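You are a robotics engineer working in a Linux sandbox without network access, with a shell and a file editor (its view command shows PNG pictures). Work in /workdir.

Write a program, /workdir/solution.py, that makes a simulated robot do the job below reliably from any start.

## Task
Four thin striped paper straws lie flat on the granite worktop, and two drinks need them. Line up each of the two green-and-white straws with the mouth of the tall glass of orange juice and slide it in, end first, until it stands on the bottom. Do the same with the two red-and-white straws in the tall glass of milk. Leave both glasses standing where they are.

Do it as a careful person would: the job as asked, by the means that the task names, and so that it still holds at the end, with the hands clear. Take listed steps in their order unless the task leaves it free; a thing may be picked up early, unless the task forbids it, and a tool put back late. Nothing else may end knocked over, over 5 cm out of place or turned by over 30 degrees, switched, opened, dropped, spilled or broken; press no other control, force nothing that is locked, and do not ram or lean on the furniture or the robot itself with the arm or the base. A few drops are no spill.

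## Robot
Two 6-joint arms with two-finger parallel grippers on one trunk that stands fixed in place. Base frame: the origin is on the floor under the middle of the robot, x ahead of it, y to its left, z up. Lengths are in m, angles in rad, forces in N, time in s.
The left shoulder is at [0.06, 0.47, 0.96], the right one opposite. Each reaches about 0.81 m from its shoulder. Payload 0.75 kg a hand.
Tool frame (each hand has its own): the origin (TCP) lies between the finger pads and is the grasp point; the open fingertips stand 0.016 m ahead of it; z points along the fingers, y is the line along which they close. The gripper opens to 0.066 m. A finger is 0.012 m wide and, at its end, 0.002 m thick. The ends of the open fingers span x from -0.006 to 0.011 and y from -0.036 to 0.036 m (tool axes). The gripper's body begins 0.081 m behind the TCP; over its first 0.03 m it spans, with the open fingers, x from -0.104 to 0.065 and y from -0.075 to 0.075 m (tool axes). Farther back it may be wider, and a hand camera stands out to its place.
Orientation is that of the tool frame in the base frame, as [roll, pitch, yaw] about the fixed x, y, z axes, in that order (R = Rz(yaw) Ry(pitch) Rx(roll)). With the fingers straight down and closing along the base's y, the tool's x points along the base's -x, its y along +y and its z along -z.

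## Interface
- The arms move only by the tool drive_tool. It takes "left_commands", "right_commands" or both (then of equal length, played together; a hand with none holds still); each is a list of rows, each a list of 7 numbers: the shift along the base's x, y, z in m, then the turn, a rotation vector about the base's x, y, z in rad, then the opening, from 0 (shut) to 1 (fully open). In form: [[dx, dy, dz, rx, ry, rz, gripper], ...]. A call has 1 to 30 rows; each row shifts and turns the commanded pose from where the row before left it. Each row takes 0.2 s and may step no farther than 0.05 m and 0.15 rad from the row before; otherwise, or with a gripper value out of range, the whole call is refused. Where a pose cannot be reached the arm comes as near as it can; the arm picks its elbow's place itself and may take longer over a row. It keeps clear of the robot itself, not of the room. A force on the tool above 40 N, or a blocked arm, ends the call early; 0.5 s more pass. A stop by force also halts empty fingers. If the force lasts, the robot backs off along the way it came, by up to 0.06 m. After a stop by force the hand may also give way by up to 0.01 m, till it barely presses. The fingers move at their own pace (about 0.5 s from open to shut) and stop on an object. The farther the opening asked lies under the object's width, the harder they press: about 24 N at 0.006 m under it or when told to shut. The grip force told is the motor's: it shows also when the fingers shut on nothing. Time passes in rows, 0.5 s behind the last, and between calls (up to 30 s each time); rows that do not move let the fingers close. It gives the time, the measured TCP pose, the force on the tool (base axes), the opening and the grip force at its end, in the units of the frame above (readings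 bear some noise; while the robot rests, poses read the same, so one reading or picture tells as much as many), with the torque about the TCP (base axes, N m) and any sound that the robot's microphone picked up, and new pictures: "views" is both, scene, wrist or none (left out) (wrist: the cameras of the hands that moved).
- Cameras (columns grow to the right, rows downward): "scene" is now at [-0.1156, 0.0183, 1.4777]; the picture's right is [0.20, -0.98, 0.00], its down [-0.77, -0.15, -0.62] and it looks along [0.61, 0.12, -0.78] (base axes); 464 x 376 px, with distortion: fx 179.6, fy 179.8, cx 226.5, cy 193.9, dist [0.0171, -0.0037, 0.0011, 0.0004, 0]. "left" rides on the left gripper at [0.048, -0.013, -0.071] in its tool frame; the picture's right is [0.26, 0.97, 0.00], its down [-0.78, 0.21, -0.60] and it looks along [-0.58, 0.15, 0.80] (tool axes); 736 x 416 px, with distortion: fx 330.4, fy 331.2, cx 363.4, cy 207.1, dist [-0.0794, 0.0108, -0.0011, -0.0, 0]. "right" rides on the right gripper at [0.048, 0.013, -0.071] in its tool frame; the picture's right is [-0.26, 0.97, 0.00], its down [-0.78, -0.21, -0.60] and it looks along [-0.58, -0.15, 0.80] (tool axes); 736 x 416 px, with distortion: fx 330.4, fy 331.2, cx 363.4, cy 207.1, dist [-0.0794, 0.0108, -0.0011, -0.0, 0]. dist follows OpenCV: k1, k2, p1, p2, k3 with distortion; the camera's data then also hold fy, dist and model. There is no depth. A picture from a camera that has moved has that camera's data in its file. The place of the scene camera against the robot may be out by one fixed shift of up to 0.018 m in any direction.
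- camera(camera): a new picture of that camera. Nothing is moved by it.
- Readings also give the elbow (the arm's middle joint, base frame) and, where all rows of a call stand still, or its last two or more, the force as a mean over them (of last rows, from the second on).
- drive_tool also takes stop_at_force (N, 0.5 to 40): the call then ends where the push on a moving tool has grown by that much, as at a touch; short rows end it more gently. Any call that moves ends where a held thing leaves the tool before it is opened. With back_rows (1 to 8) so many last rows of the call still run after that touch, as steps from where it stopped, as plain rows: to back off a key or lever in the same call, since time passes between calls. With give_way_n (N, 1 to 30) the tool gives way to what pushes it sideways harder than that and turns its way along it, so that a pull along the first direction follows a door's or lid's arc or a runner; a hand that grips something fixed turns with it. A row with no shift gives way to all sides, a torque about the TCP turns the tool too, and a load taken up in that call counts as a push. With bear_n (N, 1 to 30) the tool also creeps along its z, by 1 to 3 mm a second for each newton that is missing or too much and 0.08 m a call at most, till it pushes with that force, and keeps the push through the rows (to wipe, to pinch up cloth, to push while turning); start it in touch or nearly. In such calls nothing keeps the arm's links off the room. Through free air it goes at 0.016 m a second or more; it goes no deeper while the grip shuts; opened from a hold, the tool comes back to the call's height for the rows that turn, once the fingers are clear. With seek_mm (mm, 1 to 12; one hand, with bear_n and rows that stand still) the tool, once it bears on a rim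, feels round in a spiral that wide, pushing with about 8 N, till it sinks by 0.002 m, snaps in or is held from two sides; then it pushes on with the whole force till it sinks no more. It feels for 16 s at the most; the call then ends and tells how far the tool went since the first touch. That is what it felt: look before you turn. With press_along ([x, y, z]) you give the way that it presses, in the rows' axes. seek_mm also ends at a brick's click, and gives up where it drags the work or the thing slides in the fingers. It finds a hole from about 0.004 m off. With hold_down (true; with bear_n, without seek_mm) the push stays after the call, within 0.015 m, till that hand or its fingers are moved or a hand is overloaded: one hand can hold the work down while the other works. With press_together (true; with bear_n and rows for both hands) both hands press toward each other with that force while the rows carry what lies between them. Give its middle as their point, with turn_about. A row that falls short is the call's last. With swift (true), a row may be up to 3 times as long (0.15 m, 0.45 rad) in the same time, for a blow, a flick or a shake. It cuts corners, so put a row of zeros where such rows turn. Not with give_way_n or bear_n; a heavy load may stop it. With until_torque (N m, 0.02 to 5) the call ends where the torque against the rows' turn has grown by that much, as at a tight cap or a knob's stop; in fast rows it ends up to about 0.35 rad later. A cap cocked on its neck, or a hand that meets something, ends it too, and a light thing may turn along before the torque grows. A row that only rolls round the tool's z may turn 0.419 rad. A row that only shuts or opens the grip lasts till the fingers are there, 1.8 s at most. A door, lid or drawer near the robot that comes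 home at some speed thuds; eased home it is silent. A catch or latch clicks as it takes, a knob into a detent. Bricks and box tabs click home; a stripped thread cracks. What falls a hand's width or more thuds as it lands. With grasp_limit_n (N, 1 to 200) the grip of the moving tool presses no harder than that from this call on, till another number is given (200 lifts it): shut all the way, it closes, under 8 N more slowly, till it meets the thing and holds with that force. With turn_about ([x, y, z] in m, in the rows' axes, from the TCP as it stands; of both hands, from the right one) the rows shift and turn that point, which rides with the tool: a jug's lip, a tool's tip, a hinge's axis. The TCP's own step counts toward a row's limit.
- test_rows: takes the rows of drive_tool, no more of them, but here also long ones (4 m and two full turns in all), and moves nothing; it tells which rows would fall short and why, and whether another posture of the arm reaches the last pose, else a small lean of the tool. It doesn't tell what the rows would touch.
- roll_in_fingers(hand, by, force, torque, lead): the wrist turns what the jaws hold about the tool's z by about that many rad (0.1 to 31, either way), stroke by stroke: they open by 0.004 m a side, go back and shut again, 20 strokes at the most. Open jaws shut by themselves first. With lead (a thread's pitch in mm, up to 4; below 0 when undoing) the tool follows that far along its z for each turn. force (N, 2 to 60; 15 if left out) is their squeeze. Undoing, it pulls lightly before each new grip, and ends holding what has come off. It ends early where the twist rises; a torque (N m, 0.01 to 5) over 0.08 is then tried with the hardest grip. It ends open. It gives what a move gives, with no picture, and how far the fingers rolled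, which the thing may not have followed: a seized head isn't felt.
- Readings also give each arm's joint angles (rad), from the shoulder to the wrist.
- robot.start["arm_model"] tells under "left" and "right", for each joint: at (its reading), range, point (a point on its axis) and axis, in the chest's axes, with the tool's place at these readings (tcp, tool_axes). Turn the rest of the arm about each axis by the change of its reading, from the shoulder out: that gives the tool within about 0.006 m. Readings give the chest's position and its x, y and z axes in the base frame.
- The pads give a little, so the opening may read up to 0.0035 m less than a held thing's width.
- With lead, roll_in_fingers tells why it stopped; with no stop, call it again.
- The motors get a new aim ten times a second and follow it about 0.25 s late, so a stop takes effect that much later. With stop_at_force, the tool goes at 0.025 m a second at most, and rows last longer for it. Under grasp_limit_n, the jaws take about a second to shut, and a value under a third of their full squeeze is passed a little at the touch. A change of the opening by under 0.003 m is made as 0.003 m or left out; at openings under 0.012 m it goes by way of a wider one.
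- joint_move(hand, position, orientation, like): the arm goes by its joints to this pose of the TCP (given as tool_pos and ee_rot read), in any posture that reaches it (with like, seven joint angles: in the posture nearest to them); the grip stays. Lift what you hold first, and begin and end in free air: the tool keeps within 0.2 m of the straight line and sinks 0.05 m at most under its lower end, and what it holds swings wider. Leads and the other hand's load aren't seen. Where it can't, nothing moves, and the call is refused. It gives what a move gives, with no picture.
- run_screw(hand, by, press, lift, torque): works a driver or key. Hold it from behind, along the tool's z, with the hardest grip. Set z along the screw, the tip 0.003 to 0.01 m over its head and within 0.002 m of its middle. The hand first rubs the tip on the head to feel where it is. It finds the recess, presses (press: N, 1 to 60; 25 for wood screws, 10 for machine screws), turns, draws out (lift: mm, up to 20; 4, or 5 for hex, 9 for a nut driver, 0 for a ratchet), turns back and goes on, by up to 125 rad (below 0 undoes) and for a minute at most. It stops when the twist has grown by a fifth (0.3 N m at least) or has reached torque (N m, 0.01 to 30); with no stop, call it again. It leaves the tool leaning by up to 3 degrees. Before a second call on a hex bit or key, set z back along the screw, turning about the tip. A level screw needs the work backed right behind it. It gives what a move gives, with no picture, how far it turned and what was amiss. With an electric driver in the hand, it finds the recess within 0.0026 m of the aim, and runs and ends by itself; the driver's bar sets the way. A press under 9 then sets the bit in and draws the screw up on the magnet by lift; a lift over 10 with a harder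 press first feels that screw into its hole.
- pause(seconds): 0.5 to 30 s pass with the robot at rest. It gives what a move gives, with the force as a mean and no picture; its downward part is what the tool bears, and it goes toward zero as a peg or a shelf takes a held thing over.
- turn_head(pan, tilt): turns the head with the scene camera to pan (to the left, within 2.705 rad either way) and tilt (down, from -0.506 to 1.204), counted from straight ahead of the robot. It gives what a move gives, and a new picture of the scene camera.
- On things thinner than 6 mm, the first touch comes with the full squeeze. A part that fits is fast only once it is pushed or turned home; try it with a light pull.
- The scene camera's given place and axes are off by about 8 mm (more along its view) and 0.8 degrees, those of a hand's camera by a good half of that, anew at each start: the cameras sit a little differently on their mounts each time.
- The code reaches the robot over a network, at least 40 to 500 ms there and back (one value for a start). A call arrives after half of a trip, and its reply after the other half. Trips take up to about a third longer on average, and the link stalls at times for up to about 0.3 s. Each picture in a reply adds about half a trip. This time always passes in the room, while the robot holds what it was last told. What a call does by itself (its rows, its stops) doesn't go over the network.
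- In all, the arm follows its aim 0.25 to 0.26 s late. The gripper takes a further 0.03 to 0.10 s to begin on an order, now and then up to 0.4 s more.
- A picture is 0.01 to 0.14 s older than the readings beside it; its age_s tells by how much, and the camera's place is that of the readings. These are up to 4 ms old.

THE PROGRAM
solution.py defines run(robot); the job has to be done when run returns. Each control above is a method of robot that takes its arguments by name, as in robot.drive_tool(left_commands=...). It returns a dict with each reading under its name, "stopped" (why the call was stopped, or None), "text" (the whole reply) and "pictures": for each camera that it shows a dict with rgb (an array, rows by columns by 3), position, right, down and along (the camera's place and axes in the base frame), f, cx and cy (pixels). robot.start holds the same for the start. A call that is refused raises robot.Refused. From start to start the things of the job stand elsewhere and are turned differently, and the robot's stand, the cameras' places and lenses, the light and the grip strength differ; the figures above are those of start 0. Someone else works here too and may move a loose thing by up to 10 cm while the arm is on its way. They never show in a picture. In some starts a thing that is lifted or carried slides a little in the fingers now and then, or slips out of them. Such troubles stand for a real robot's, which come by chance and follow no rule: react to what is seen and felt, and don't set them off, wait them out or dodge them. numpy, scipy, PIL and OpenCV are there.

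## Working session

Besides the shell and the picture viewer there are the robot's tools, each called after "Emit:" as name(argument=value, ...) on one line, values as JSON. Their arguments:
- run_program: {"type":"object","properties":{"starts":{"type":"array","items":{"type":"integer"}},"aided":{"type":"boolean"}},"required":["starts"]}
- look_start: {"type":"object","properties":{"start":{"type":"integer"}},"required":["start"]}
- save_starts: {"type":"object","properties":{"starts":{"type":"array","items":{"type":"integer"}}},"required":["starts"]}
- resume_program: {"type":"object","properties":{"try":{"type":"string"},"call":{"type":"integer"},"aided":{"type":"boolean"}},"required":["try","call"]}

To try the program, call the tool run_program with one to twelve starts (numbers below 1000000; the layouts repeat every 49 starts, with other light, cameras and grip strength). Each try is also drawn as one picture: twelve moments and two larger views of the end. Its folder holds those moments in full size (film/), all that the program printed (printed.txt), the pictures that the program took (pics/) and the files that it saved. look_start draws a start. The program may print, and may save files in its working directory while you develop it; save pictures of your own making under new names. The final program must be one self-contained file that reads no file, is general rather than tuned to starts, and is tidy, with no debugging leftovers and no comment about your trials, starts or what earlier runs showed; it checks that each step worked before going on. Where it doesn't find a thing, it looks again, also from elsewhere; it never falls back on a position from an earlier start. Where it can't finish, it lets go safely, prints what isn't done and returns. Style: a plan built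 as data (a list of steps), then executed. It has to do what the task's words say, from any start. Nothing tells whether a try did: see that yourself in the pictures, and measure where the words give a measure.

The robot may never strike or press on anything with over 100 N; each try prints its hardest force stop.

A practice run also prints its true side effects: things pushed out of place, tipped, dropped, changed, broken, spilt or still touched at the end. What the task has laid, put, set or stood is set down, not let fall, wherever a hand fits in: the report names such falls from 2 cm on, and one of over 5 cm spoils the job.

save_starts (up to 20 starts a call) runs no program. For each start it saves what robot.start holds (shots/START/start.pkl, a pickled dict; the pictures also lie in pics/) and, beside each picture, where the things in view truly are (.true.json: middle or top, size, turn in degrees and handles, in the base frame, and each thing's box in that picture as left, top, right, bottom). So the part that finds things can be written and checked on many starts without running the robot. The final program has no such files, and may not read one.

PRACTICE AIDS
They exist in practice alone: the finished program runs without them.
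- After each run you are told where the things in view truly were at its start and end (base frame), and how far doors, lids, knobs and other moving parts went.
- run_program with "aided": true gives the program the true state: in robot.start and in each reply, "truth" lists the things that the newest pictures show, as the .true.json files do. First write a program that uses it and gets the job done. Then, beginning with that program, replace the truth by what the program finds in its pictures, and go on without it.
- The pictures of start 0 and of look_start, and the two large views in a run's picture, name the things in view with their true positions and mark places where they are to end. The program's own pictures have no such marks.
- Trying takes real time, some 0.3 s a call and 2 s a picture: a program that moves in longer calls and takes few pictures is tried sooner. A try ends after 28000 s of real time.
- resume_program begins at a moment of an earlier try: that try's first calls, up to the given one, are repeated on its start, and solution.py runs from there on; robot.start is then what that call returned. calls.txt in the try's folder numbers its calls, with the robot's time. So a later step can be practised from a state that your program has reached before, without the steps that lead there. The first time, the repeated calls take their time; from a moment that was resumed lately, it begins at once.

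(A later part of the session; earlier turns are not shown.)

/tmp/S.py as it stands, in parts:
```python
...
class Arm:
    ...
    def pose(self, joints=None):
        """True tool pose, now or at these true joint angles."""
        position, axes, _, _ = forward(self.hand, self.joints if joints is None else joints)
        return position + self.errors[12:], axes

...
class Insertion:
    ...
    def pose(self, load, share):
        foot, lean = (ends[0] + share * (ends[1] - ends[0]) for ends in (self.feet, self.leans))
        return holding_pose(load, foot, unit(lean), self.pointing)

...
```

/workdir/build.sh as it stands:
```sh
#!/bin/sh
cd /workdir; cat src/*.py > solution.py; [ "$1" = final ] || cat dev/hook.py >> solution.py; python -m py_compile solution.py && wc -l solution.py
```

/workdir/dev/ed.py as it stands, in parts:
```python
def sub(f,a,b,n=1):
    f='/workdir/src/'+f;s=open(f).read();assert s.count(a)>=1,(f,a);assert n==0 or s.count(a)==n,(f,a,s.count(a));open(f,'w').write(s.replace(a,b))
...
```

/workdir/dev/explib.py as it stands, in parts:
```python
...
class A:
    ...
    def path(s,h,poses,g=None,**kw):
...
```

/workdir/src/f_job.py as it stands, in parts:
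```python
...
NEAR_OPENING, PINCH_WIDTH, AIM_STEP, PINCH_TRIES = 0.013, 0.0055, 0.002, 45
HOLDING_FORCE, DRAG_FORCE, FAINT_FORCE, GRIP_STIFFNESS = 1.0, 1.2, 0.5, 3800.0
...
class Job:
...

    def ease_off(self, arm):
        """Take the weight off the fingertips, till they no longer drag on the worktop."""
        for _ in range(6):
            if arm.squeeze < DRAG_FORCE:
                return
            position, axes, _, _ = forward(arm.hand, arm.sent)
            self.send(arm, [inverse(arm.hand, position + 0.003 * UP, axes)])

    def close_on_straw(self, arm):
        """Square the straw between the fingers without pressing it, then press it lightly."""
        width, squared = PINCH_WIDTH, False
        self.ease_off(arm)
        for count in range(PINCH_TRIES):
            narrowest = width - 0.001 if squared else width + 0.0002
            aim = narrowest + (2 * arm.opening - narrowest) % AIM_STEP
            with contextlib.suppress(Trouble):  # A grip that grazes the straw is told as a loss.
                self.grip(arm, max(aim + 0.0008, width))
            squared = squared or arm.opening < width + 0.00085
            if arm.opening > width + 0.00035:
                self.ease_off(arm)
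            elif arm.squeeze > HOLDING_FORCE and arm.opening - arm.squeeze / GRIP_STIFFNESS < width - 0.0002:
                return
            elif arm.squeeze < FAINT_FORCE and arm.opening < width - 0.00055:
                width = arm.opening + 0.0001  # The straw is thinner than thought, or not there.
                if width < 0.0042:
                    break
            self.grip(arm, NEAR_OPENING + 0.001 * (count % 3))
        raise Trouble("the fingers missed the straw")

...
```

```bash
cd /workdir && cat src/a_geometry.py src/b_arm.py
```

```text
"""Stand the green straws in the orange juice and the red straws in the milk.

The hand cameras first map the worktop; the grain of the granite ties their
pictures together and shows how far each joint reads off.  Each straw is then
pinched near one end, measured in the fingers, lined up with the mouth of its
glass, slid down until it meets the bottom, and let go.
"""
import contextlib
import copy
import functools
import itertools
from dataclasses import dataclass

import cv2
import numpy as np
from scipy.spatial.transform import Rotation

# Sizes of the things (m).  Heights are over the floor.
TOP = 0.900
STRAW_LENGTH, STRAW_RADIUS, STRIPE_PITCH = 0.197, 0.003, 0.00888
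GLASS_RADIUS, RIM_RADIUS, BORE_RADIUS = 0.033, 0.031, 0.029
BOTTOM, LEVEL, OVER_DRINK, RIM = TOP + 0.014, TOP + 0.060, TOP + 0.070, TOP + 0.150
CLUTTER_HEIGHT = 0.07
DRINKS = {"green": "juice", "red": "milk"}

UP = np.array([0.0, 0.0, 1.0])
DOWN = np.diag([-1.0, 1.0, -1.0])


class Trouble(Exception):
    """A step did not work out; the text says how."""


# ---------------------------------------------------------------- geometry

def unit(v):
    return v / np.maximum(np.linalg.norm(v, axis=-1, keepdims=True), 1e-12)


def turn(vector):
    """Rotation matrices for rotation vectors."""
    vector = np.asarray(vector, float)
    return Rotation.from_rotvec(vector.reshape(-1, 3)).as_matrix().reshape(vector.shape + (3,))


def turn_between(start, end):
    """Rotation vector that takes the axes `start` to the axes `end`."""
    return Rotation.from_matrix(end @ np.swapaxes(start, -1, -2)).as_rotvec()


def about(axis, angle):
    """Rotation matrices about the x (0), y (1) or z (2) axis."""
    angle = np.asarray(angle, float)
    i, j = (axis + 1) % 3, (axis + 2) % 3
    matrix = np.zeros(angle.shape + (3, 3))
    matrix[..., axis, axis] = 1
    matrix[..., i, i] = matrix[..., j, j] = np.cos(angle)
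    matrix[..., j, i] = np.sin(angle)
    matrix[..., i, j] = -np.sin(angle)
    return matrix


def heading(angle):
    """Level unit vectors."""
    return np.stack([np.cos(angle), np.sin(angle), np.zeros_like(angle)], -1)


def along(ends, count):
    """Evenly spaced points from ends[0] to ends[1]."""
    return np.linspace(ends[0], ends[1], count)


def distance_to_segment(points, ends):
    span = ends[1] - ends[0]
    share = np.clip((points - ends[0]) @ span / (span @ span), 0, 1)
    return np.linalg.norm(points - ends[0] - share[..., None] * span, axis=-1)


# ---------------------------------------------------------------- the arms' build

SIDE = {"left": 1, "right": -1}
SHOULDER = {hand: np.array([0.06, 0.47 * side, 0.96]) for hand, side in SIDE.items()}
UPPER_ARM, FOREARM, HAND_LENGTH = np.array([0.0595, 0.0, 0.3]), 0.3, 0.2
FULL_OPENING, FINGERTIP = 0.066, 0.016
GRIP = np.array([0.002, 0.0, FINGERTIP - STRAW_RADIUS])  # a pinched straw passes through here
# Joint ranges, kept off the stops, the stretched elbow and the straight wrist.
JOINT_LOW = np.array([-2.9, -1.7, 0.42, -2.9, 0.30, -2.9])
JOINT_HIGH = np.array([2.9, 1.17, 2.9, 2.9, 2.13, 2.9])


def forward(hand, joints):
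    """TCP position, tool axes, elbow and wrist for joint angles (..., 6)."""
    q = np.moveaxis(np.asarray(joints, float), -1, 0)
    axes = about(2, q[0]) @ about(1, q[1])
    elbow = SHOULDER[hand] + axes @ UPPER_ARM
    axes = axes @ about(1, q[2])
    wrist = elbow + FOREARM * axes[..., 2]
    axes = axes @ about(2, q[3]) @ about(1, q[4]) @ about(2, q[5])
    return wrist + HAND_LENGTH * axes[..., 2], axes, elbow, wrist


def inverse(hand, position, axes, least_elbow=0.0):
    """Joint angles (elbow up, wrist bent forward) for tool poses, or as near as the elbow allows."""
    x, y, z = np.moveaxis(position - HAND_LENGTH * axes[..., 2] - SHOULDER[hand], -1, 0)
    upper, crank = np.linalg.norm(UPPER_ARM), np.arctan2(UPPER_ARM[0], UPPER_ARM[2])
    cosine = (x * x + y * y + z * z - upper ** 2 - FOREARM ** 2) / (2 * upper * FOREARM)
    bend = np.maximum(np.arccos(np.clip(cosine, -1, 1)), least_elbow - crank)
    swing = np.arctan2(y, x)
    lift = np.arctan2(np.hypot(x, y), z) - crank - np.arctan2(
        FOREARM * np.sin(bend), upper + FOREARM * np.cos(bend))
    rest = np.swapaxes(about(2, swing) @ about(1, lift + bend + crank), -1, -2) @ axes
    return np.stack([swing, lift, bend + crank, np.arctan2(rest[..., 1, 2], rest[..., 0, 2]),
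                     np.arccos(np.clip(rest[..., 2, 2], -1, 1)),
                     np.arctan2(rest[..., 2, 1], -rest[..., 2, 0])], -1)


def within_range(joints):
    return np.all((joints > JOINT_LOW) & (joints < JOINT_HIGH), axis=-1)


def hand_balls(opening):
    """Balls (x, y, z, radius in the tool frame) that enclose fingers, gripper and cameras."""
    balls = [(0.052, 0, -0.082, 0.026), (-0.085, 0, -0.11, 0.036), (-0.045, 0, -0.12, 0.03),
             (0, 0, -0.14, 0.04), (0, 0, -0.18, 0.04), (0, 0, -0.21, 0.04)]
    finger = [(0.002, 0.001, 0.009, 0.008), (0.002, 0.005, -0.008, 0.013), (0, 0.009, -0.028, 0.02),
              (-0.012, 0.013, -0.052, 0.02), (0.012, 0.013, -0.052, 0.02),
              (-0.015, 0.016, -0.072, 0.022), (0.015, 0.016, -0.072, 0.022)]
    for side in (-1, 1):
        balls += [(x, side * (opening / 2 + y), z, radius) for x, y, z, radius in finger]
        balls += [(x, side * y, -0.098, 0.024) for x in (-0.015, 0.015) for y in (0.02, 0.055)]
    return np.array(balls)


def behind_finger(eye, rays, opening):
    """Which rays from the hand's camera (both in the tool frame) meet a finger."""
    hidden = np.zeros(rays.shape[:-1], bool)
    for depth in np.arange(0.01, 0.125, 0.003):
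        x, y, z = np.moveaxis(eye + depth * rays, -1, 0)
        back, out = FINGERTIP + 0.002 - z, np.abs(y) - opening / 2
        hidden |= ((back > 0) & (np.abs(x - 0.002) < 0.009 + 0.27 * back)
                   & (out > 0.05 * back - 0.002) & (out < 0.006 + 0.4 * back))
    return hidden


class Arm:
    """One arm with its camera, and what is known of the errors of their readings."""

    # Spread of the errors: six joint zeros, camera shift and turn, shoulder shift.
    ERROR_SPREAD = np.array([0.02, 0.02, 0.02, 0.05, 0.05, 0.07] + [0.004] * 3 + [0.008] * 3
                            + [0.002] * 3)

    def __init__(self, hand, start):
        self.hand = hand
        self.errors = np.zeros(15)
        self.update(start)
        # The commanded joint angles; they are only roughly known till the arm is anchored.
        self.sent, self.anchored = self.read_joints, False
        self.asked_opening = self.opening
        position, axes, _, _ = forward(hand, self.read_joints)
        eye, eye_axes = camera_pose(start["pictures"][hand])
        self.mount = (eye - position) @ axes, axes.T @ eye_axes
        self.lens = Lens(start["pictures"][hand])
        self.load = None

    def update(self, reply):
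        self.read_joints = inverse(self.hand, np.array(reply[self.hand + "_tool_pos"], float),
                                   Rotation.from_euler("xyz", reply[self.hand + "_ee_rot"]).as_matrix())
        self.opening, self.squeeze = reply[self.hand + "_opening"], reply[self.hand + "_grasp_force"]
        self.upward_force = reply[self.hand + "_contact_force"][2]

    @property
    def joints(self):
        """True joint angles now."""
        return self.read_joints + self.errors[:6]

    def pose(self, joints=None):
        """True tool pose, now or at these true joint angles."""
        position, axes, _, _ = forward(self.hand, self.joints if joints is None else joints)
        return position + self.errors[12:], axes

    def solve(self, position, axes):
        """True joint angles for true tool poses."""
        return inverse(self.hand, position - self.errors[12:], axes)

    def lack(self, position, axes):
        """How far the joints have to turn to come as near as they can to this true pose."""
        goal = inverse(self.hand, position - self.errors[12:], axes, JOINT_LOW[2] + self.errors[2])
        return (goal - self.joints + np.pi) % (2 * np.pi) - np.pi

    def reaches(self, joints):
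        return within_range(joints - self.errors[:6])

    def true_mount(self, errors=None):
        errors = self.errors if errors is None else errors
        return self.mount[0] + errors[6:9], turn(errors[9:12]) @ self.mount[1]

    def camera(self, read_joints, errors=None):
        """True camera pose at these joint readings."""
        errors = self.errors if errors is None else errors
        position, axes, _, _ = forward(self.hand, read_joints + errors[:6])
        eye, eye_axes = self.true_mount(errors)
        return position + axes @ eye + errors[12:], axes @ eye_axes

    def finger_mask(self, opening):
        """Which of the lens's coarse rays the fingers hide."""
        eye, eye_axes = self.true_mount()
        rays = self.lens.rays @ eye_axes.T
        hidden = behind_finger(eye, rays, opening)
        if self.load is not None:
            # A pinched straw shows between the fingertips, however narrow the gap.
            x, y, _ = np.moveaxis(eye + rays * (GRIP[2] - eye[2]) / rays[..., 2:], -1, 0)
            hidden &= ~((rays[..., 2] > 0) & (x > -0.02) & (np.abs(y) < 0.008))
        return hidden

    def balls(self, joints, opening):
        """Centres and radii of balls that enclose the hand and the arm."""
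        position, axes, elbow, wrist = forward(self.hand, joints)
        hand = hand_balls(opening)
        centres = position[..., None, :] + hand[:, :3] @ np.swapaxes(axes, -1, -2)
        links = [elbow + share * (wrist - elbow) for share in np.arange(0, 1, 0.15)]
        links += [elbow + share * (SHOULDER[self.hand] - elbow) for share in (0.2, 0.4)]
        return (np.concatenate([centres, np.stack(links, -2)], -2) + self.errors[12:],
                np.r_[hand[:, 3], [0.045] * len(links)])
```

```bash
cd /workdir && cat dev/ed.py && python - <<'E'
import sys; sys.path.insert(0,'dev')
from ed import *
sub('f_job.py','''    def ease_off(self, arm):
        """Take the weight off the fingertips, till they no longer drag on the worktop."""
        for _ in range(6):
            if arm.squeeze < DRAG_FORCE:
                return
''','''    def ease_off(self, arm, ceiling):
        """Take the weight off the fingertips, till they no longer drag on the worktop."""
        for _ in range(6):
            if arm.squeeze < DRAG_FORCE or arm.pose()[0][2] > ceiling:
                return
''')
sub('f_job.py','''        width, squared = PINCH_WIDTH, False
        self.ease_off(arm)
''','''        width, squared, ceiling = PINCH_WIDTH, False, arm.pose()[0][2] + 0.0008
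        self.ease_off(arm, ceiling)
''')
sub('f_job.py','''            if arm.opening > width + 0.00035:
                self.ease_off(arm)
''','''            if arm.opening > width + 0.00035:
                self.ease_off(arm, ceiling)
''')
E
./build.sh
```

```text
def sub(f,a,b,n=1):
    f='/workdir/src/'+f;s=open(f).read();assert s.count(a)>=1,(f,a);assert n==0 or s.count(a)==n,(f,a,s.count(a));open(f,'w').write(s.replace(a,b))
def between(f,a,b,new):
    f='/workdir/src/'+f;s=open(f).read();i=s.index(a);j=s.index(b,i+1) if b else len(s);open(f,'w').write(s[:i]+new+s[j:])
1610 solution.py
```

Emit:
run_program(starts=[21,22,23,24,25,26,27,28,31,7], aided=true)

```text
start 21: the program ran to its end; ended at 397 s after 316 calls; force stops 0; side effects: none; picture: runs/037_start21/film.png
truly, at the start (base frame, m): paper straw middle [0.514, 0.031, 0.903], turned 4.0 degrees; glass top [0.636, -0.097, 0.914], turned -30.0 degrees; paper straw middle [0.325, 0.118, 0.903], turned 76.0 degrees; paper straw middle [0.347, -0.122, 0.903], turned 88.0 degrees; glass top [0.434, -0.08, 0.914], turned -132.0 degrees; paper straw middle [0.583, -0.308, 0.903], turned -170.0 degrees; tall glass middle [0.434, -0.08, 0.975], turned -132.0 degrees; tall glass middle [0.636, -0.097, 0.975], turned -30.0 degrees; top island storage unit drawer middle [0.502, -0.22, 0.78], slid to 0.0 (shut 0.0, open 0.475); dial middle [0.61, -0.43, 0.948], turned to 0.0 degrees (shut 0.0, open 355.0); kitchen timer middle [0.61, -0.43, 0.917], turned -80.0 degrees
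truly, at the end (base frame, m): glass top [0.636, -0.097, 0.914], turned -30.0 degrees; paper straw middle [0.645, -0.083, 1.011], turned -130.0 degrees; paper straw middle [0.428, -0.092, 1.009], turned 96.0 degrees; glass top [0.434, -0.08, 0.914], turned -132.0 degrees; paper straw middle [0.449, -0.073, 1.01], turned 19.0 degrees
truly, parts that move: top island storage unit drawer slides from 0 (shut) to 475 (open) mm: 0 at the start, 0 to 0 on the way, 0 at the end; dial turns from 0 (shut) to 355 (open) degrees: 0 at the start, 0 to 0 on the way, 0 at the end; kitchen scale tare button slides from 0 (shut) to 2 (open) mm: -0 at the start, -0 to -0 on the way, -0 at the end; second island storage unit drawer slides from 0 (shut) to 475 (open) mm: 0 at the start, 0 to 0 on the way, 0 at the end; right island crockery cupboard door turns from 0 (shut) to 108 (open) degrees: 0 at the start, 0 to 0 on the way, 0 at the end; peeler swivel turns from -30 (shut) to 30 (open) degrees: 18.7 at the start, 18.7 to 18.7 on the way, 18.7 at the end; third island storage unit drawer slides from 0 (shut) to 475 (open) mm: 0 at the start, 0 to 0 on the way, 0 at the end

start 22: the program ran to its end; ended at 370 s after 264 calls; force stops 0; side effects: none; picture: runs/037_start22/film.png
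truly, at the start (base frame, m): paper straw middle [0.48, 0.318, 0.903], turned -97.0 degrees; glass top [0.62, 0.219, 0.914], turned 106.0 degrees; paper straw middle [0.406, 0.313, 0.903], turned -94.0 degrees; paper straw middle [0.401, 0.006, 0.903], turned -69.0 degrees; glass top [0.586, 0.051, 0.914], turned -117.0 degrees; paper straw middle [0.614, -0.157, 0.903], turned 133.0 degrees; tall glass middle [0.586, 0.051, 0.975], turned -117.0 degrees; tall glass middle [0.62, 0.219, 0.975], turned 106.0 degrees; top island storage unit drawer middle [0.502, -0.07, 0.78], slid to 0.0 (shut 0.0, open 0.475); dial middle [0.61, -0.28, 0.948], turned to 0.0 degrees (shut 0.0, open 355.0); kitchen timer middle [0.61, -0.28, 0.917], turned -80.0 degrees
truly, at the end (base frame, m): paper straw middle [0.635, 0.217, 1.01], turned -4.0 degrees; glass top [0.62, 0.219, 0.914], turned 106.0 degrees; paper straw middle [0.607, 0.227, 1.009], turned 104.0 degrees; paper straw middle [0.601, 0.043, 1.011], turned 168.0 degrees; glass top [0.586, 0.051, 0.914], turned -117.0 degrees; paper straw middle [0.576, 0.044, 1.008], turned -111.0 degrees
truly, parts that move: top island storage unit drawer slides from 0 (shut) to 475 (open) mm: 0 at the start, 0 to 0 on the way, 0 at the end; dial turns from 0 (shut) to 355 (open) degrees: 0 at the start, 0 to 0 on the way, 0 at the end; kitchen scale tare button slides from 0 (shut) to 2 (open) mm: -0 at the start, -0 to -0 on the way, -0 at the end; peeler swivel turns from -30 (shut) to 30 (open) degrees: 18.7 at the start, 18.7 to 18.7 on the way, 18.7 at the end; second island storage unit drawer slides from 0 (shut) to 475 (open) mm: 0 at the start, 0 to 0 on the way, 0 at the end; third island storage unit drawer slides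 from 0 (shut) to 475 (open) mm: 0 at the start, 0 to 0 on the way, 0 at the end

start 23: the program ran to its end; ended at 482 s after 395 calls; force stops 0; side effects: none; picture: runs/037_start23/film.png
truly, at the start (base frame, m): paper straw middle [0.5, 0.25, 0.903], turned -90.0 degrees; glass top [0.52, -0.01, 0.914], turned -61.0 degrees; paper straw middle [0.352, 0.28, 0.903], turned -163.0 degrees; paper straw middle [0.387, 0.012, 0.903], turned 81.0 degrees; glass top [0.658, -0.06, 0.914], turned 177.0 degrees; paper straw middle [0.406, -0.248, 0.903], turned 10.0 degrees; tall glass middle [0.52, -0.01, 0.975], turned -61.0 degrees; top island storage unit drawer middle [0.502, -0.12, 0.78], slid to 0.0 (shut 0.0, open 0.475); tall glass middle [0.658, -0.06, 0.975], turned 177.0 degrees; top island utensil unit drawer middle [0.503, 0.98, 0.78], slid to 0.0 (shut 0.0, open 0.475); dial middle [0.61, -0.33, 0.948], turned to 0.0 degrees (shut 0.0, open 355.0)
truly, at the end (base frame, m): paper straw middle [0.535, -0.017, 1.011], turned -24.0 degrees; glass top [0.52, -0.01, 0.914], turned -61.0 degrees; paper straw middle [0.51, 0.001, 1.009], turned 102.0 degrees; paper straw middle [0.648, -0.075, 1.011], turned 31.0 degrees; glass top [0.658, -0.06, 0.914], turned 177.0 degrees; paper straw middle [0.664, -0.045, 1.011], turned -127.0 degrees
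truly, parts that move: top island storage unit drawer slides from 0 (shut) to 475 (open) mm: 0 at the start, 0 to 0 on the way, 0 at the end; top island utensil unit drawer slides from 0 (shut) to 475 (open) mm: 0 at the start, 0 to 0 on the way, 0 at the end; dial turns from 0 (shut) to 355 (open) degrees: 0 at the start, 0 to 0 on the way, 0 at the end; kitchen scale tare button slides from 0 (shut) to 2 (open) mm: -0 at the start, -0 to -0 on the way, -0 at the end; peeler swivel turns from -30 (shut) to 30 (open) degrees: 18.7 at the start, 18.7 to 18.7 on the way, 18.7 at the end; right island crockery cupboard door turns from 0 (shut) to 108 (open) degrees: 0 at the start, 0 to 0 on the way, 0 at the end; second island storage unit drawer slides from 0 (shut) to 475 (open) mm: 0 at the start, 0 to 0 on the way, 0 at the end; third island storage unit drawer slides from 0 (shut) to 475 (open) mm: 0 at the start, 0 to 0 on the way, 0 at the end
stand red straw 1 in the milk: the fingers missed the straw

start 24: the program ran to its end; ended at 451 s after 338 calls; force stops 0; side effects: none; picture: runs/037_start24/film.png
truly, at the start (base frame, m): paper straw middle [0.377, 0.263, 0.903], turned -91.0 degrees; glass top [0.608, 0.106, 0.914], turned -13.0 degrees; paper straw middle [0.301, 0.191, 0.903], turned 110.0 degrees; paper straw middle [0.529, -0.099, 0.903], turned 179.0 degrees; glass top [0.638, -0.026, 0.914], turned -83.0 degrees; paper straw middle [0.576, -0.149, 0.903], turned -176.0 degrees; tall glass middle [0.608, 0.106, 0.975], turned -13.0 degrees; top island storage unit drawer middle [0.502, -0.07, 0.78], slid to 0.0 (shut 0.0, open 0.475); tall glass middle [0.638, -0.026, 0.975], turned -83.0 degrees; dial middle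 [0.61, -0.28, 0.948], turned to 0.0 degrees (shut 0.0, open 355.0); kitchen timer middle [0.61, -0.28, 0.917], turned -80.0 degrees
truly, at the end (base frame, m): paper straw middle [0.619, 0.093, 1.011], turned -45.0 degrees; glass top [0.608, 0.106, 0.914], turned -13.0 degrees; paper straw middle [0.593, 0.112, 1.01], turned -164.0 degrees; paper straw middle [0.624, -0.037, 1.011], turned -164.0 degrees; glass top [0.638, -0.026, 0.914], turned -83.0 degrees; paper straw middle [0.642, -0.009, 1.011], turned 57.0 degrees
truly, parts that move: top island storage unit drawer slides from 0 (shut) to 475 (open) mm: 0 at the start, 0 to 0 on the way, 0 at the end; dial turns from 0 (shut) to 355 (open) degrees: 0 at the start, 0 to 0 on the way, 0 at the end; kitchen scale tare button slides from 0 (shut) to 2 (open) mm: -0 at the start, -0 to -0 on the way, -0 at the end; second island storage unit drawer slides from 0 (shut) to 475 (open) mm: 0 at the start, 0 to 0 on the way, 0 at the end; right island crockery cupboard door turns from 0 (shut) to 108 (open) degrees: 0 at the start, 0 to 0 on the way, 0 at the end; peeler swivel turns from -30 (shut) to 30 (open) degrees: 18.7 at the start, 18.7 to 18.7 on the way, 18.7 at the end; third island storage unit drawer slides from 0 (shut) to 475 (open) mm: 0 at the start, 0 to 0 on the way, 0 at the end

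start 25: the program ran to its end; ended at 391 s after 289 calls; force stops 0; side effects: none; picture: runs/037_start25/film.png
truly, at the start (base frame, m): paper straw middle [0.6, 0.183, 0.903], turned 174.0 degrees; glass top [0.643, 0.059, 0.914], turned -124.0 degrees; paper straw middle [0.347, 0.177, 0.903], turned -111.0 degrees; paper straw middle [0.492, -0.155, 0.903], turned -139.0 degrees; glass top [0.658, -0.079, 0.914], turned 79.0 degrees; paper straw middle [0.528, -0.324, 0.903], turned 44.0 degrees; tall glass middle [0.658, -0.079, 0.975], turned 79.0 degrees; top island storage unit drawer middle [0.552, -0.17, 0.78], slid to 0.0 (shut 0.0, open 0.475); top island utensil unit drawer middle [0.553, 0.93, 0.78], slid to 0.0 (shut 0.0, open 0.475); tall glass middle [0.643, 0.059, 0.975], turned -124.0 degrees
truly, at the end (base frame, m): paper straw middle [0.627, 0.068, 1.011], turned -177.0 degrees; glass top [0.643, 0.059, 0.914], turned -124.0 degrees; paper straw middle [0.659, 0.057, 1.011], turned -5.0 degrees; paper straw middle [0.666, -0.064, 1.011], turned 53.0 degrees; glass top [0.658, -0.079, 0.914], turned 79.0 degrees; paper straw middle [0.643, -0.089, 1.011], turned 177.0 degrees
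truly, parts that move: top island storage unit drawer slides from 0 (shut) to 475 (open) mm: 0 at the start, 0 to 0 on the way, 0 at the end; top island utensil unit drawer slides from 0 (shut) to 475 (open) mm: 0 at the start, 0 to 0 on the way, 0 at the end; dial turns from 0 (shut) to 355 (open) degrees: 0 at the start, 0 to 0 on the way, 0 at the end; kitchen scale tare button slides from 0 (shut) to 2 (open) mm: -0 at the start, -0 to -0 on the way, -0 at the end; right island crockery cupboard door turns from 0 (shut) to 108 (open) degrees: 0 at the start, 0 to 0 on the way, 0 at the end; peeler swivel turns from -30 (shut) to 30 (open) degrees: 18.7 at the start, 18.7 to 18.7 on the way, 18.7 at the end; second island storage unit drawer slides from 0 (shut) to 475 (open) mm: 0 at the start, 0 to 0 on the way, 0 at the end; third island storage unit drawer slides from 0 (shut) to 475 (open) mm: 0 at the start, 0 to 0 on the way, 0 at the end

start 26: the program ran to its end; ended at 379 s after 262 calls; force stops 0; side effects: none; picture: runs/037_start26/film.png
truly, at the start (base frame, m): paper straw middle [0.384, 0.174, 0.903], turned 93.0 degrees; glass top [0.595, 0.07, 0.914], turned -1.0 degrees; paper straw middle [0.38, -0.036, 0.903], turned -17.0 degrees; paper straw middle [0.397, -0.188, 0.903], turned 139.0 degrees; glass top [0.672, -0.173, 0.914], turned -174.0 degrees; paper straw middle [0.46, -0.39, 0.903], turned 129.0 degrees; tall glass middle [0.595, 0.07, 0.975], turned -1.0 degrees; top island storage unit drawer middle [0.502, -0.22, 0.78], slid to 0.0 (shut 0.0, open 0.475); dial middle [0.61, -0.43, 0.948], turned to 0.0 degrees (shut 0.0, open 355.0); tall glass middle [0.672, -0.173, 0.975], turned -174.0 degrees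; kitchen timer middle [0.61, -0.43, 0.917], turned -80.0 degrees
truly, at the end (base frame, m): paper straw middle [0.581, 0.082, 1.011], turned -77.0 degrees; glass top [0.595, 0.07, 0.914], turned -1.0 degrees; paper straw middle [0.605, 0.057, 1.011], turned 113.0 degrees; paper straw middle [0.683, -0.161, 1.011], turned -137.0 degrees; glass top [0.672, -0.173, 0.914], turned -173.0 degrees; paper straw middle [0.656, -0.177, 1.01], turned 159.0 degrees
truly, parts that move: top island storage unit drawer slides from 0 (shut) to 475 (open) mm: 0 at the start, 0 to 0 on the way, 0 at the end; dial turns from 0 (shut) to 355 (open) degrees: 0 at the start, 0 to 0 on the way, 0 at the end; kitchen scale tare button slides from 0 (shut) to 2 (open) mm: -0 at the start, -0 to -0 on the way, -0 at the end; second island storage unit drawer slides from 0 (shut) to 475 (open) mm: 0 at the start, 0 to 0 on the way, 0 at the end; right island crockery cupboard door turns from 0 (shut) to 108 (open) degrees: 0 at the start, 0 to 0 on the way, 0 at the end; peeler swivel turns from -30 (shut) to 30 (open) degrees: 18.7 at the start, 18.7 to 18.7 on the way, 18.7 at the end; third island storage unit drawer slides from 0 (shut) to 475 (open) mm: 0 at the start, 0 to 0 on the way, 0 at the end

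start 27: the program ran to its end; ended at 1122 s after 704 calls; force stops 0; side effects: none; picture: runs/037_start27/film.png
truly, at the start (base frame, m): paper straw middle [0.532, 0.154, 0.903], turned -176.0 degrees; glass top [0.469, 0.094, 0.914], turned -169.0 degrees; paper straw middle [0.323, 0.222, 0.903], turned 111.0 degrees; paper straw middle [0.293, -0.123, 0.903], turned 102.0 degrees; glass top [0.512, 0.003, 0.914], turned -170.0 degrees; paper straw middle [0.432, -0.281, 0.903], turned 94.0 degrees; tall glass middle [0.469, 0.094, 0.975], turned -169.0 degrees; tall glass middle [0.512, 0.003, 0.975], turned -170.0 degrees; top island storage unit drawer middle [0.502, -0.12, 0.78], slid to 0.0 (shut 0.0, open 0.475); dial middle [0.61, -0.33, 0.948], turned to 0.0 degrees (shut 0.0, open 355.0)
truly, at the end (base frame, m): paper straw middle [0.529, 0.11, 0.903], turned 164.0 degrees; glass top [0.469, 0.094, 0.914], turned -169.0 degrees; paper straw middle [0.484, 0.089, 1.01], turned -18.0 degrees; paper straw middle [0.521, 0.017, 1.011], turned -118.0 degrees; glass top [0.512, 0.003, 0.914], turned -170.0 degrees; paper straw middle [0.509, -0.012, 1.01], turned -64.0 degrees
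truly, parts that move: top island storage unit drawer slides from 0 (shut) to 475 (open) mm: 0 at the start, 0 to 0 on the way, 0 at the end; dial turns from 0 (shut) to 355 (open) degrees: 0 at the start, 0 to 0 on the way, 0 at the end; kitchen scale tare button slides from 0 (shut) to 2 (open) mm: -0 at the start, -0 to -0 on the way, -0 at the end; right island crockery cupboard door turns from 0 (shut) to 108 (open) degrees: 0 at the start, 0 to 0 on the way, 0 at the end; second island storage unit drawer slides from 0 (shut) to 475 (open) mm: 0 at the start, 0 to 0 on the way, 0 at the end; third island storage unit drawer slides from 0 (shut) to 475 (open) mm: 0 at the start, 0 to 0 on the way, 0 at the end; peeler swivel turns from -30 (shut) to 30 (open) degrees: 18.7 at the start, 18.7 to 18.7 on the way, 18.7 at the end
stand green straw 2 in the juice: the fingers missed the straw
stand green straw 2 in the juice: the straw is not where it was
stand green straw 2 in the juice: the fingers missed the straw
stand green straw 2 in the juice: the fingers missed the straw
stand green straw 2 in the juice: the straw is not where it was
stand green straw 2 in the juice: the fingers missed the straw
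stand green straw 2 in the juice: the straw is not where it was
not done: stand green straw 2 in the juice
see both green straws in the juice: the straw did not come up with the fingers
see both green straws in the juice: the straw is not where it was
see both green straws in the juice: no green straw is within reach
see both green straws in the juice: no green straw is within reach
see both green straws in the juice: no green straw is within reach
see both green straws in the juice: no green straw is within reach
see both green straws in the juice: no green straw is within reach
not done: see both green straws in the juice

start 28: the program ran to its end; ended at 396 s after 286 calls; force stops 0; side effects: none; picture: runs/037_start28/film.png
truly, at the start (base frame, m): paper straw middle [0.489, 0.232, 0.903], turned -156.0 degrees; glass top [0.414, 0.089, 0.914], turned -156.0 degrees; paper straw middle [0.306, 0.191, 0.903], turned 111.0 degrees; paper straw middle [0.468, -0.005, 0.903], turned -2.0 degrees; glass top [0.616, -0.014, 0.914], turned 101.0 degrees; paper straw middle [0.478, -0.232, 0.903], turned -146.0 degrees; tall glass middle [0.414, 0.089, 0.975], turned -156.0 degrees; tall glass middle [0.616, -0.014, 0.975], turned 101.0 degrees; top island storage unit drawer middle [0.502, -0.12, 0.78], slid to 0.0 (shut 0.0, open 0.475); dial middle [0.61, -0.33, 0.948], turned to 0.0 degrees (shut 0.0, open 355.0); kitchen timer middle [0.61, -0.33, 0.917], turned -80.0 degrees
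truly, at the end (base frame, m): paper straw middle [0.421, 0.101, 1.009], turned -145.0 degrees; glass top [0.414, 0.089, 0.914], turned -156.0 degrees; paper straw middle [0.422, 0.074, 1.011], turned -65.0 degrees; paper straw middle [0.599, -0.01, 1.01], turned -55.0 degrees; glass top [0.616, -0.014, 0.914], turned 101.0 degrees; paper straw middle [0.63, -0.003, 1.011], turned 29.0 degrees
truly, parts that move: top island storage unit drawer slides from 0 (shut) to 475 (open) mm: 0 at the start, 0 to 0 on the way, 0 at the end; dial turns from 0 (shut) to 355 (open) degrees: 0 at the start, 0 to 0 on the way, 0 at the end; kitchen scale tare button slides from 0 (shut) to 2 (open) mm: -0 at the start, -0 to -0 on the way, -0 at the end; right island crockery cupboard door turns from 0 (shut) to 108 (open) degrees: 0 at the start, 0 to 0 on the way, 0 at the end; second island storage unit drawer slides from 0 (shut) to 475 (open) mm: 0 at the start, 0 to 0 on the way, 0 at the end; peeler swivel turns from -30 (shut) to 30 (open) degrees: 18.7 at the start, 18.7 to 18.7 on the way, 18.7 at the end

start 31: the program ran to its end; ended at 403 s after 311 calls; force stops 0; side effects: none; picture: runs/037_start31/film.png
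truly, at the start (base frame, m): paper straw middle [0.511, 0.231, 0.903], turned 114.0 degrees; glass top [0.675, 0.147, 0.914], turned 27.0 degrees; paper straw middle [0.515, 0.057, 0.903], turned 39.0 degrees; paper straw middle [0.46, -0.119, 0.903], turned -38.0 degrees; glass top [0.658, -0.026, 0.914], turned -91.0 degrees; paper straw middle [0.596, -0.235, 0.903], turned 11.0 degrees; tall glass middle [0.675, 0.147, 0.975], turned 27.0 degrees; tall glass middle [0.658, -0.026, 0.975], turned -91.0 degrees
truly, at the end (base frame, m): paper straw middle [0.69, 0.143, 1.01], turned 2.0 degrees; glass top [0.675, 0.147, 0.914], turned 27.0 degrees; paper straw middle [0.664, 0.137, 1.009], turned 73.0 degrees; paper straw middle [0.673, -0.017, 1.011], turned -166.0 degrees; glass top [0.658, -0.026, 0.914], turned -91.0 degrees; paper straw middle [0.64, -0.031, 1.011], turned -15.0 degrees
truly, parts that move: dial turns from 0 (shut) to 355 (open) degrees: 0 at the start, 0 to 0 on the way, 0 at the end; right island crockery cupboard door turns from 0 (shut) to 108 (open) degrees: 0 at the start, 0 to 0 on the way, 0 at the end; top island storage unit drawer slides from 0 (shut) to 475 (open) mm: 0 at the start, 0 to 0 on the way, 0 at the end; peeler swivel turns from -30 (shut) to 30 (open) degrees: 18.7 at the start, 18.7 to 18.7 on the way, 18.7 at the end; second island storage unit drawer slides from 0 (shut) to 475 (open) mm: 0 at the start, 0 to 0 on the way, 0 at the end; kitchen scale tare button slides from 0 (shut) to 2 (open) mm: -0 at the start, -0 to -0 on the way, -0 at the end; third island storage unit drawer slides from 0 (shut) to 475 (open) mm: 0 at the start, 0 to 0 on the way, 0 at the end
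stand red straw 2 in the milk: the straw did not come up with the fingers

start 7: the program ran to its end; ended at 381 s after 305 calls; force stops 4, the hardest at 40 N; side effects: none; picture: runs/037_start7/film.png
truly, at the start (base frame, m): paper straw middle [0.429, 0.18, 0.903], turned -178.0 degrees; glass top [0.588, 0.021, 0.914], turned -62.0 degrees; paper straw middle [0.358, 0.103, 0.903], turned 13.0 degrees; paper straw middle [0.387, -0.214, 0.903], turned -43.0 degrees; glass top [0.651, -0.082, 0.914], turned 148.0 degrees; paper straw middle [0.633, -0.241, 0.903], turned 81.0 degrees; tall glass middle [0.588, 0.021, 0.975], turned -62.0 degrees; top island storage unit drawer middle [0.502, -0.22, 0.78], slid to 0.0 (shut 0.0, open 0.475); tall glass middle [0.651, -0.082, 0.975], turned 148.0 degrees; dial middle [0.61, -0.43, 0.948], turned to 0.0 degrees (shut 0.0, open 355.0); kitchen timer middle [0.61, -0.43, 0.917], turned -80.0 degrees
truly, at the end (base frame, m): paper straw middle [0.574, 0.033, 1.011], turned 177.0 degrees; glass top [0.588, 0.021, 0.914], turned -62.0 degrees; paper straw middle [0.601, 0.011, 1.01], turned 151.0 degrees; paper straw middle [0.659, -0.069, 1.01], turned -115.0 degrees; glass top [0.651, -0.082, 0.914], turned 148.0 degrees; paper straw middle [0.659, -0.095, 1.01], turned 151.0 degrees
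truly, parts that move: top island storage unit drawer slides from 0 (shut) to 475 (open) mm: 0 at the start, 0 to 0 on the way, 0 at the end; dial turns from 0 (shut) to 355 (open) degrees: 0 at the start, 0 to 0 on the way, 0 at the end; kitchen scale tare button slides from 0 (shut) to 2 (open) mm: -0 at the start, -0 to -0 on the way, -0 at the end; right island crockery cupboard door turns from 0 (shut) to 108 (open) degrees: 0 at the start, 0 to 0 on the way, 0 at the end; peeler swivel turns from -30 (shut) to 30 (open) degrees: 18.7 at the start, 18.7 to 18.7 on the way, 18.7 at the end; second island storage unit drawer slides from 0 (shut) to 475 (open) mm: 0 at the start, 0 to 0 on the way, 0 at the end
stand red straw 2 in the milk: the right arm stopped: stopped in row 4 (right hand): the force on the tool passed its limit at 40 N (the readings are from after the stop); the commanded pose is now the measured one
stand red straw 2 in the milk: the right arm stopped: stopped in row 4 (right hand): the force on the tool passed its limit at 40 N (the readings are from after the stop); the commanded pose is now the measured one
stand red straw 2 in the milk: the right arm stopped: stopped in row 3 (right hand): the force on the tool passed its limit at 40 N (the readings are from after the stop); the commanded pose is now the measured one
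stand red straw 2 in the milk: the right arm stopped: stopped in row 3 (right hand): the force on the tool passed its limit at 40 N (the readings are from after the stop); the commanded pose is now the measured one
```

```bash
cd /workdir && grep -nE "PRINT|grasp|PINCH|sight|touch at" runs/037_start27/dev.txt | cut -c1-260
```

```text
44:  70.4    grasp ('left', np.float64(0.0), array([0.3015, 0.293 , 0.916 ]), array([-0., -0., -1.]), [[0.022, 0.0, 0.013], [-0.175, 0.0, 0.013]])
45:  70.4 PINCH ['green']
50:  74.9    sight [[-0.7, 1.4, 0.0], [-1.2, 1.2, 0.0]] shift [-1.1  1.2  0. ]
56:  77.6    sight [[-0.2, 2.4, 0.0], [-1.6, 1.9, 0.0]] shift [-1.4  2.   0. ]
73:  87.1   touch at -0.00011032660388676785
138: 133.3   touch at -0.00032659555203284896
161: 152.6    grasp ('left', np.float64(4.56), array([0.617 , 0.1663, 0.9145]), array([ 0.1983, -0.3563, -0.9131]), [[0.0217, 0.0, 0.0165], [-0.1723, 0.0, -0.0177]])
162: 152.6 PINCH ['green']
168: 160.2    sight [[-4.9, -1.0, 0.0], [-4.8, -1.1, 0.0]] shift [-4.8 -1.1  0. ]
173: 162.2    sight [[4.2, 0.2, 0.0], [4.2, 0.3, 0.0]] shift [4.2 0.3 0. ]
186: 170.2   touch at 0.004044843629116945
194: 174.4   touch at 0.0014375882332084977
243: 242.4 PRINT stand green straw 2 in the juice: the fingers missed the straw
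253: 251.8    grasp ('left', np.float64(7.57), array([0.617 , 0.1663, 0.9145]), array([ 0.1983, -0.3563, -0.9131]), [[0.0217, 0.0, 0.0165], [-0.1723, 0.0, -0.0177]])
254: 251.8 PINCH ['green']
261: 259.3 PRINT stand green straw 2 in the juice: the straw is not where it was
268: 266.1    grasp ('left', np.float64(10.71), array([0.6125, 0.1579, 0.9145]), array([ 0.1913, -0.3601, -0.9131]), [[0.0217, 0.0, 0.0165], [-0.1723, 0.0, -0.0177]])
269: 266.1 PINCH ['green']
275: 273.8    sight [[0.2, -0.3, 0.0], [0.1, 0.3, 0.0]] shift [0.1 0.2 0. ]
280: 275.8    sight [[4.6, -0.4, 0.0], [4.6, 0.0, 0.0]] shift [ 4.5 -0.   0. ]
289: 281.2   touch at 0.00413996848069198
297: 285.8   touch at 0.001437381658730752
352: 358.7 PRINT stand green straw 2 in the juice: the fingers missed the straw
362: 367.9    grasp ('left', np.float64(13.72), array([0.6125, 0.1579, 0.9145]), array([ 0.1913, -0.3601, -0.9131]), [[0.0217, 0.0, 0.0165], [-0.1723, 0.0, -0.0177]])
363: 367.9 PINCH ['green']
371: 376.5    sight [[0.4, -0.3, 0.0], [0.6, -7.4, 0.0]] shift [ 0.7 -6.6  0. ]
378: 379.7    sight [[4.6, 0.3, 0.0], [4.6, -0.2, 0.0]] shift [ 4.6 -0.2  0. ]
393: 388.7   touch at 0.00396639751118677
401: 393.1   touch at 0.0015886946183482076
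450: 453.2 PRINT stand green straw 2 in the juice: the fingers missed the straw
460: 462.9    grasp ('left', np.float64(16.73), array([0.6125, 0.1579, 0.9145]), array([ 0.1913, -0.3601, -0.9131]), [[0.0217, 0.0, 0.0165], [-0.1723, 0.0, -0.0177]])
461: 462.9 PINCH ['green']
468: 470.2 PRINT stand green straw 2 in the juice: the straw is not where it was
475: 477.2    grasp ('left', np.float64(21.51), array([0.6109, 0.1447, 0.9137]), array([ 0.3319, -0.3616, -0.8713]), [[0.0208, -0.0, 0.0198], [-0.1643, -0.0, -0.0475]])
476: 477.2 PINCH ['green']
484: 486.1    sight [[2.5, -0.2, 0.0], [2.5, -0.2, 0.0]] shift [ 2.5 -0.2  0. ]
491: 489.1    sight [[0.2, -1.2, 0.0], [0.2, 0.2, 0.0]] shift [0.2 0.  0. ]
504: 496.5   touch at 0.0046593565820367555
512: 501.0   touch at 0.0018514112637491031
604: 619.0 PRINT stand green straw 2 in the juice: the fingers missed the straw
614: 627.7    grasp ('left', np.float64(24.51), array([0.6109, 0.1447, 0.9137]), array([ 0.3319, -0.3616, -0.8713]), [[0.0208, -0.0, 0.0198], [-0.1643, -0.0, -0.0475]])
615: 627.7 PINCH ['green']
622: 635.4 PRINT stand green straw 2 in the juice: the straw is not where it was
625: 635.4 PRINT not done: stand green straw 2 in the juice
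631: 642.5    grasp ('right', np.float64(0.0), array([ 0.3166, -0.1946,  0.916 ]), array([ 0.,  0., -1.]), [[0.022, 0.0, 0.013], [-0.175, 0.0, 0.013]])
632: 642.5 PINCH ['red']
638: 647.6    sight [[0.2, -4.2, 0.0], [0.8, -4.1, 0.0]] shift [ 0.3 -4.2  0. ]
645: 650.3    sight [[0.3, 0.4, 0.0], [0.4, 0.4, 0.0]] shift [0.3 0.4 0. ]
662: 660.0   touch at -0.001796672769727281
732: 710.9   touch at -0.0026595132633697727
759: 728.7    grasp ('right', np.float64(0.0), array([ 0.4359, -0.2001,  0.916 ]), array([-0., -0., -1.]), [[0.022, -0.0, 0.013], [-0.175, -0.0, 0.013]])
760: 728.7 PINCH ['red']
767: 735.0    sight [[-0.4, -4.3, 0.0], [0.3, -4.2, 0.0]] shift [ 0.2 -4.2  0. ]
775: 737.9    sight [[0.2, -0.0, 0.0], [-0.4, -0.0, 0.0]] shift [-0.4 -0.   0. ]
792: 747.4   touch at -0.00042224035390492354
887: 819.6   touch at -0.0028691731175853885
933: 843.2    grasp None
934: 843.2 PINCH ['green']
944: 852.0    sight [[-13.5, 2.7, 0.0], [-13.6, 1.1, 0.0]] shift [-13.5   1.6   0. ]
951: 853.8    sight [[-7.2, 0.3, 0.0], [-7.2, 0.4, 0.0]] shift [-7.2  0.4  0. ]
962: 860.6   touch at 0.0039034831202855447
972: 866.2   touch at 0.0013026122380249694
1074: 986.5   touch at -0.0004934122552843201
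1075: 986.5 PRINT see both green straws in the juice: the straw did not come up with the fingers
1101:1009.2    grasp None
1102:1009.2 PINCH ['green']
1111:1016.9 PRINT see both green straws in the juice: the straw is not where it was
1134:1035.2    grasp None
1135:1035.2 PRINT see both green straws in the juice: no green straw is within reach
1158:1051.8    grasp None
1159:1051.8 PRINT see both green straws in the juice: no green straw is within reach
1182:1070.5    grasp None
1183:1070.5 PRINT see both green straws in the juice: no green straw is within reach
1206:1087.3    grasp None
1207:1087.3 PRINT see both green straws in the juice: no green straw is within reach
1230:1106.0    grasp None
1231:1106.0 PRINT see both green straws in the juice: no green straw is within reach
1234:1106.0 PRINT not done: see both green straws in the juice
```

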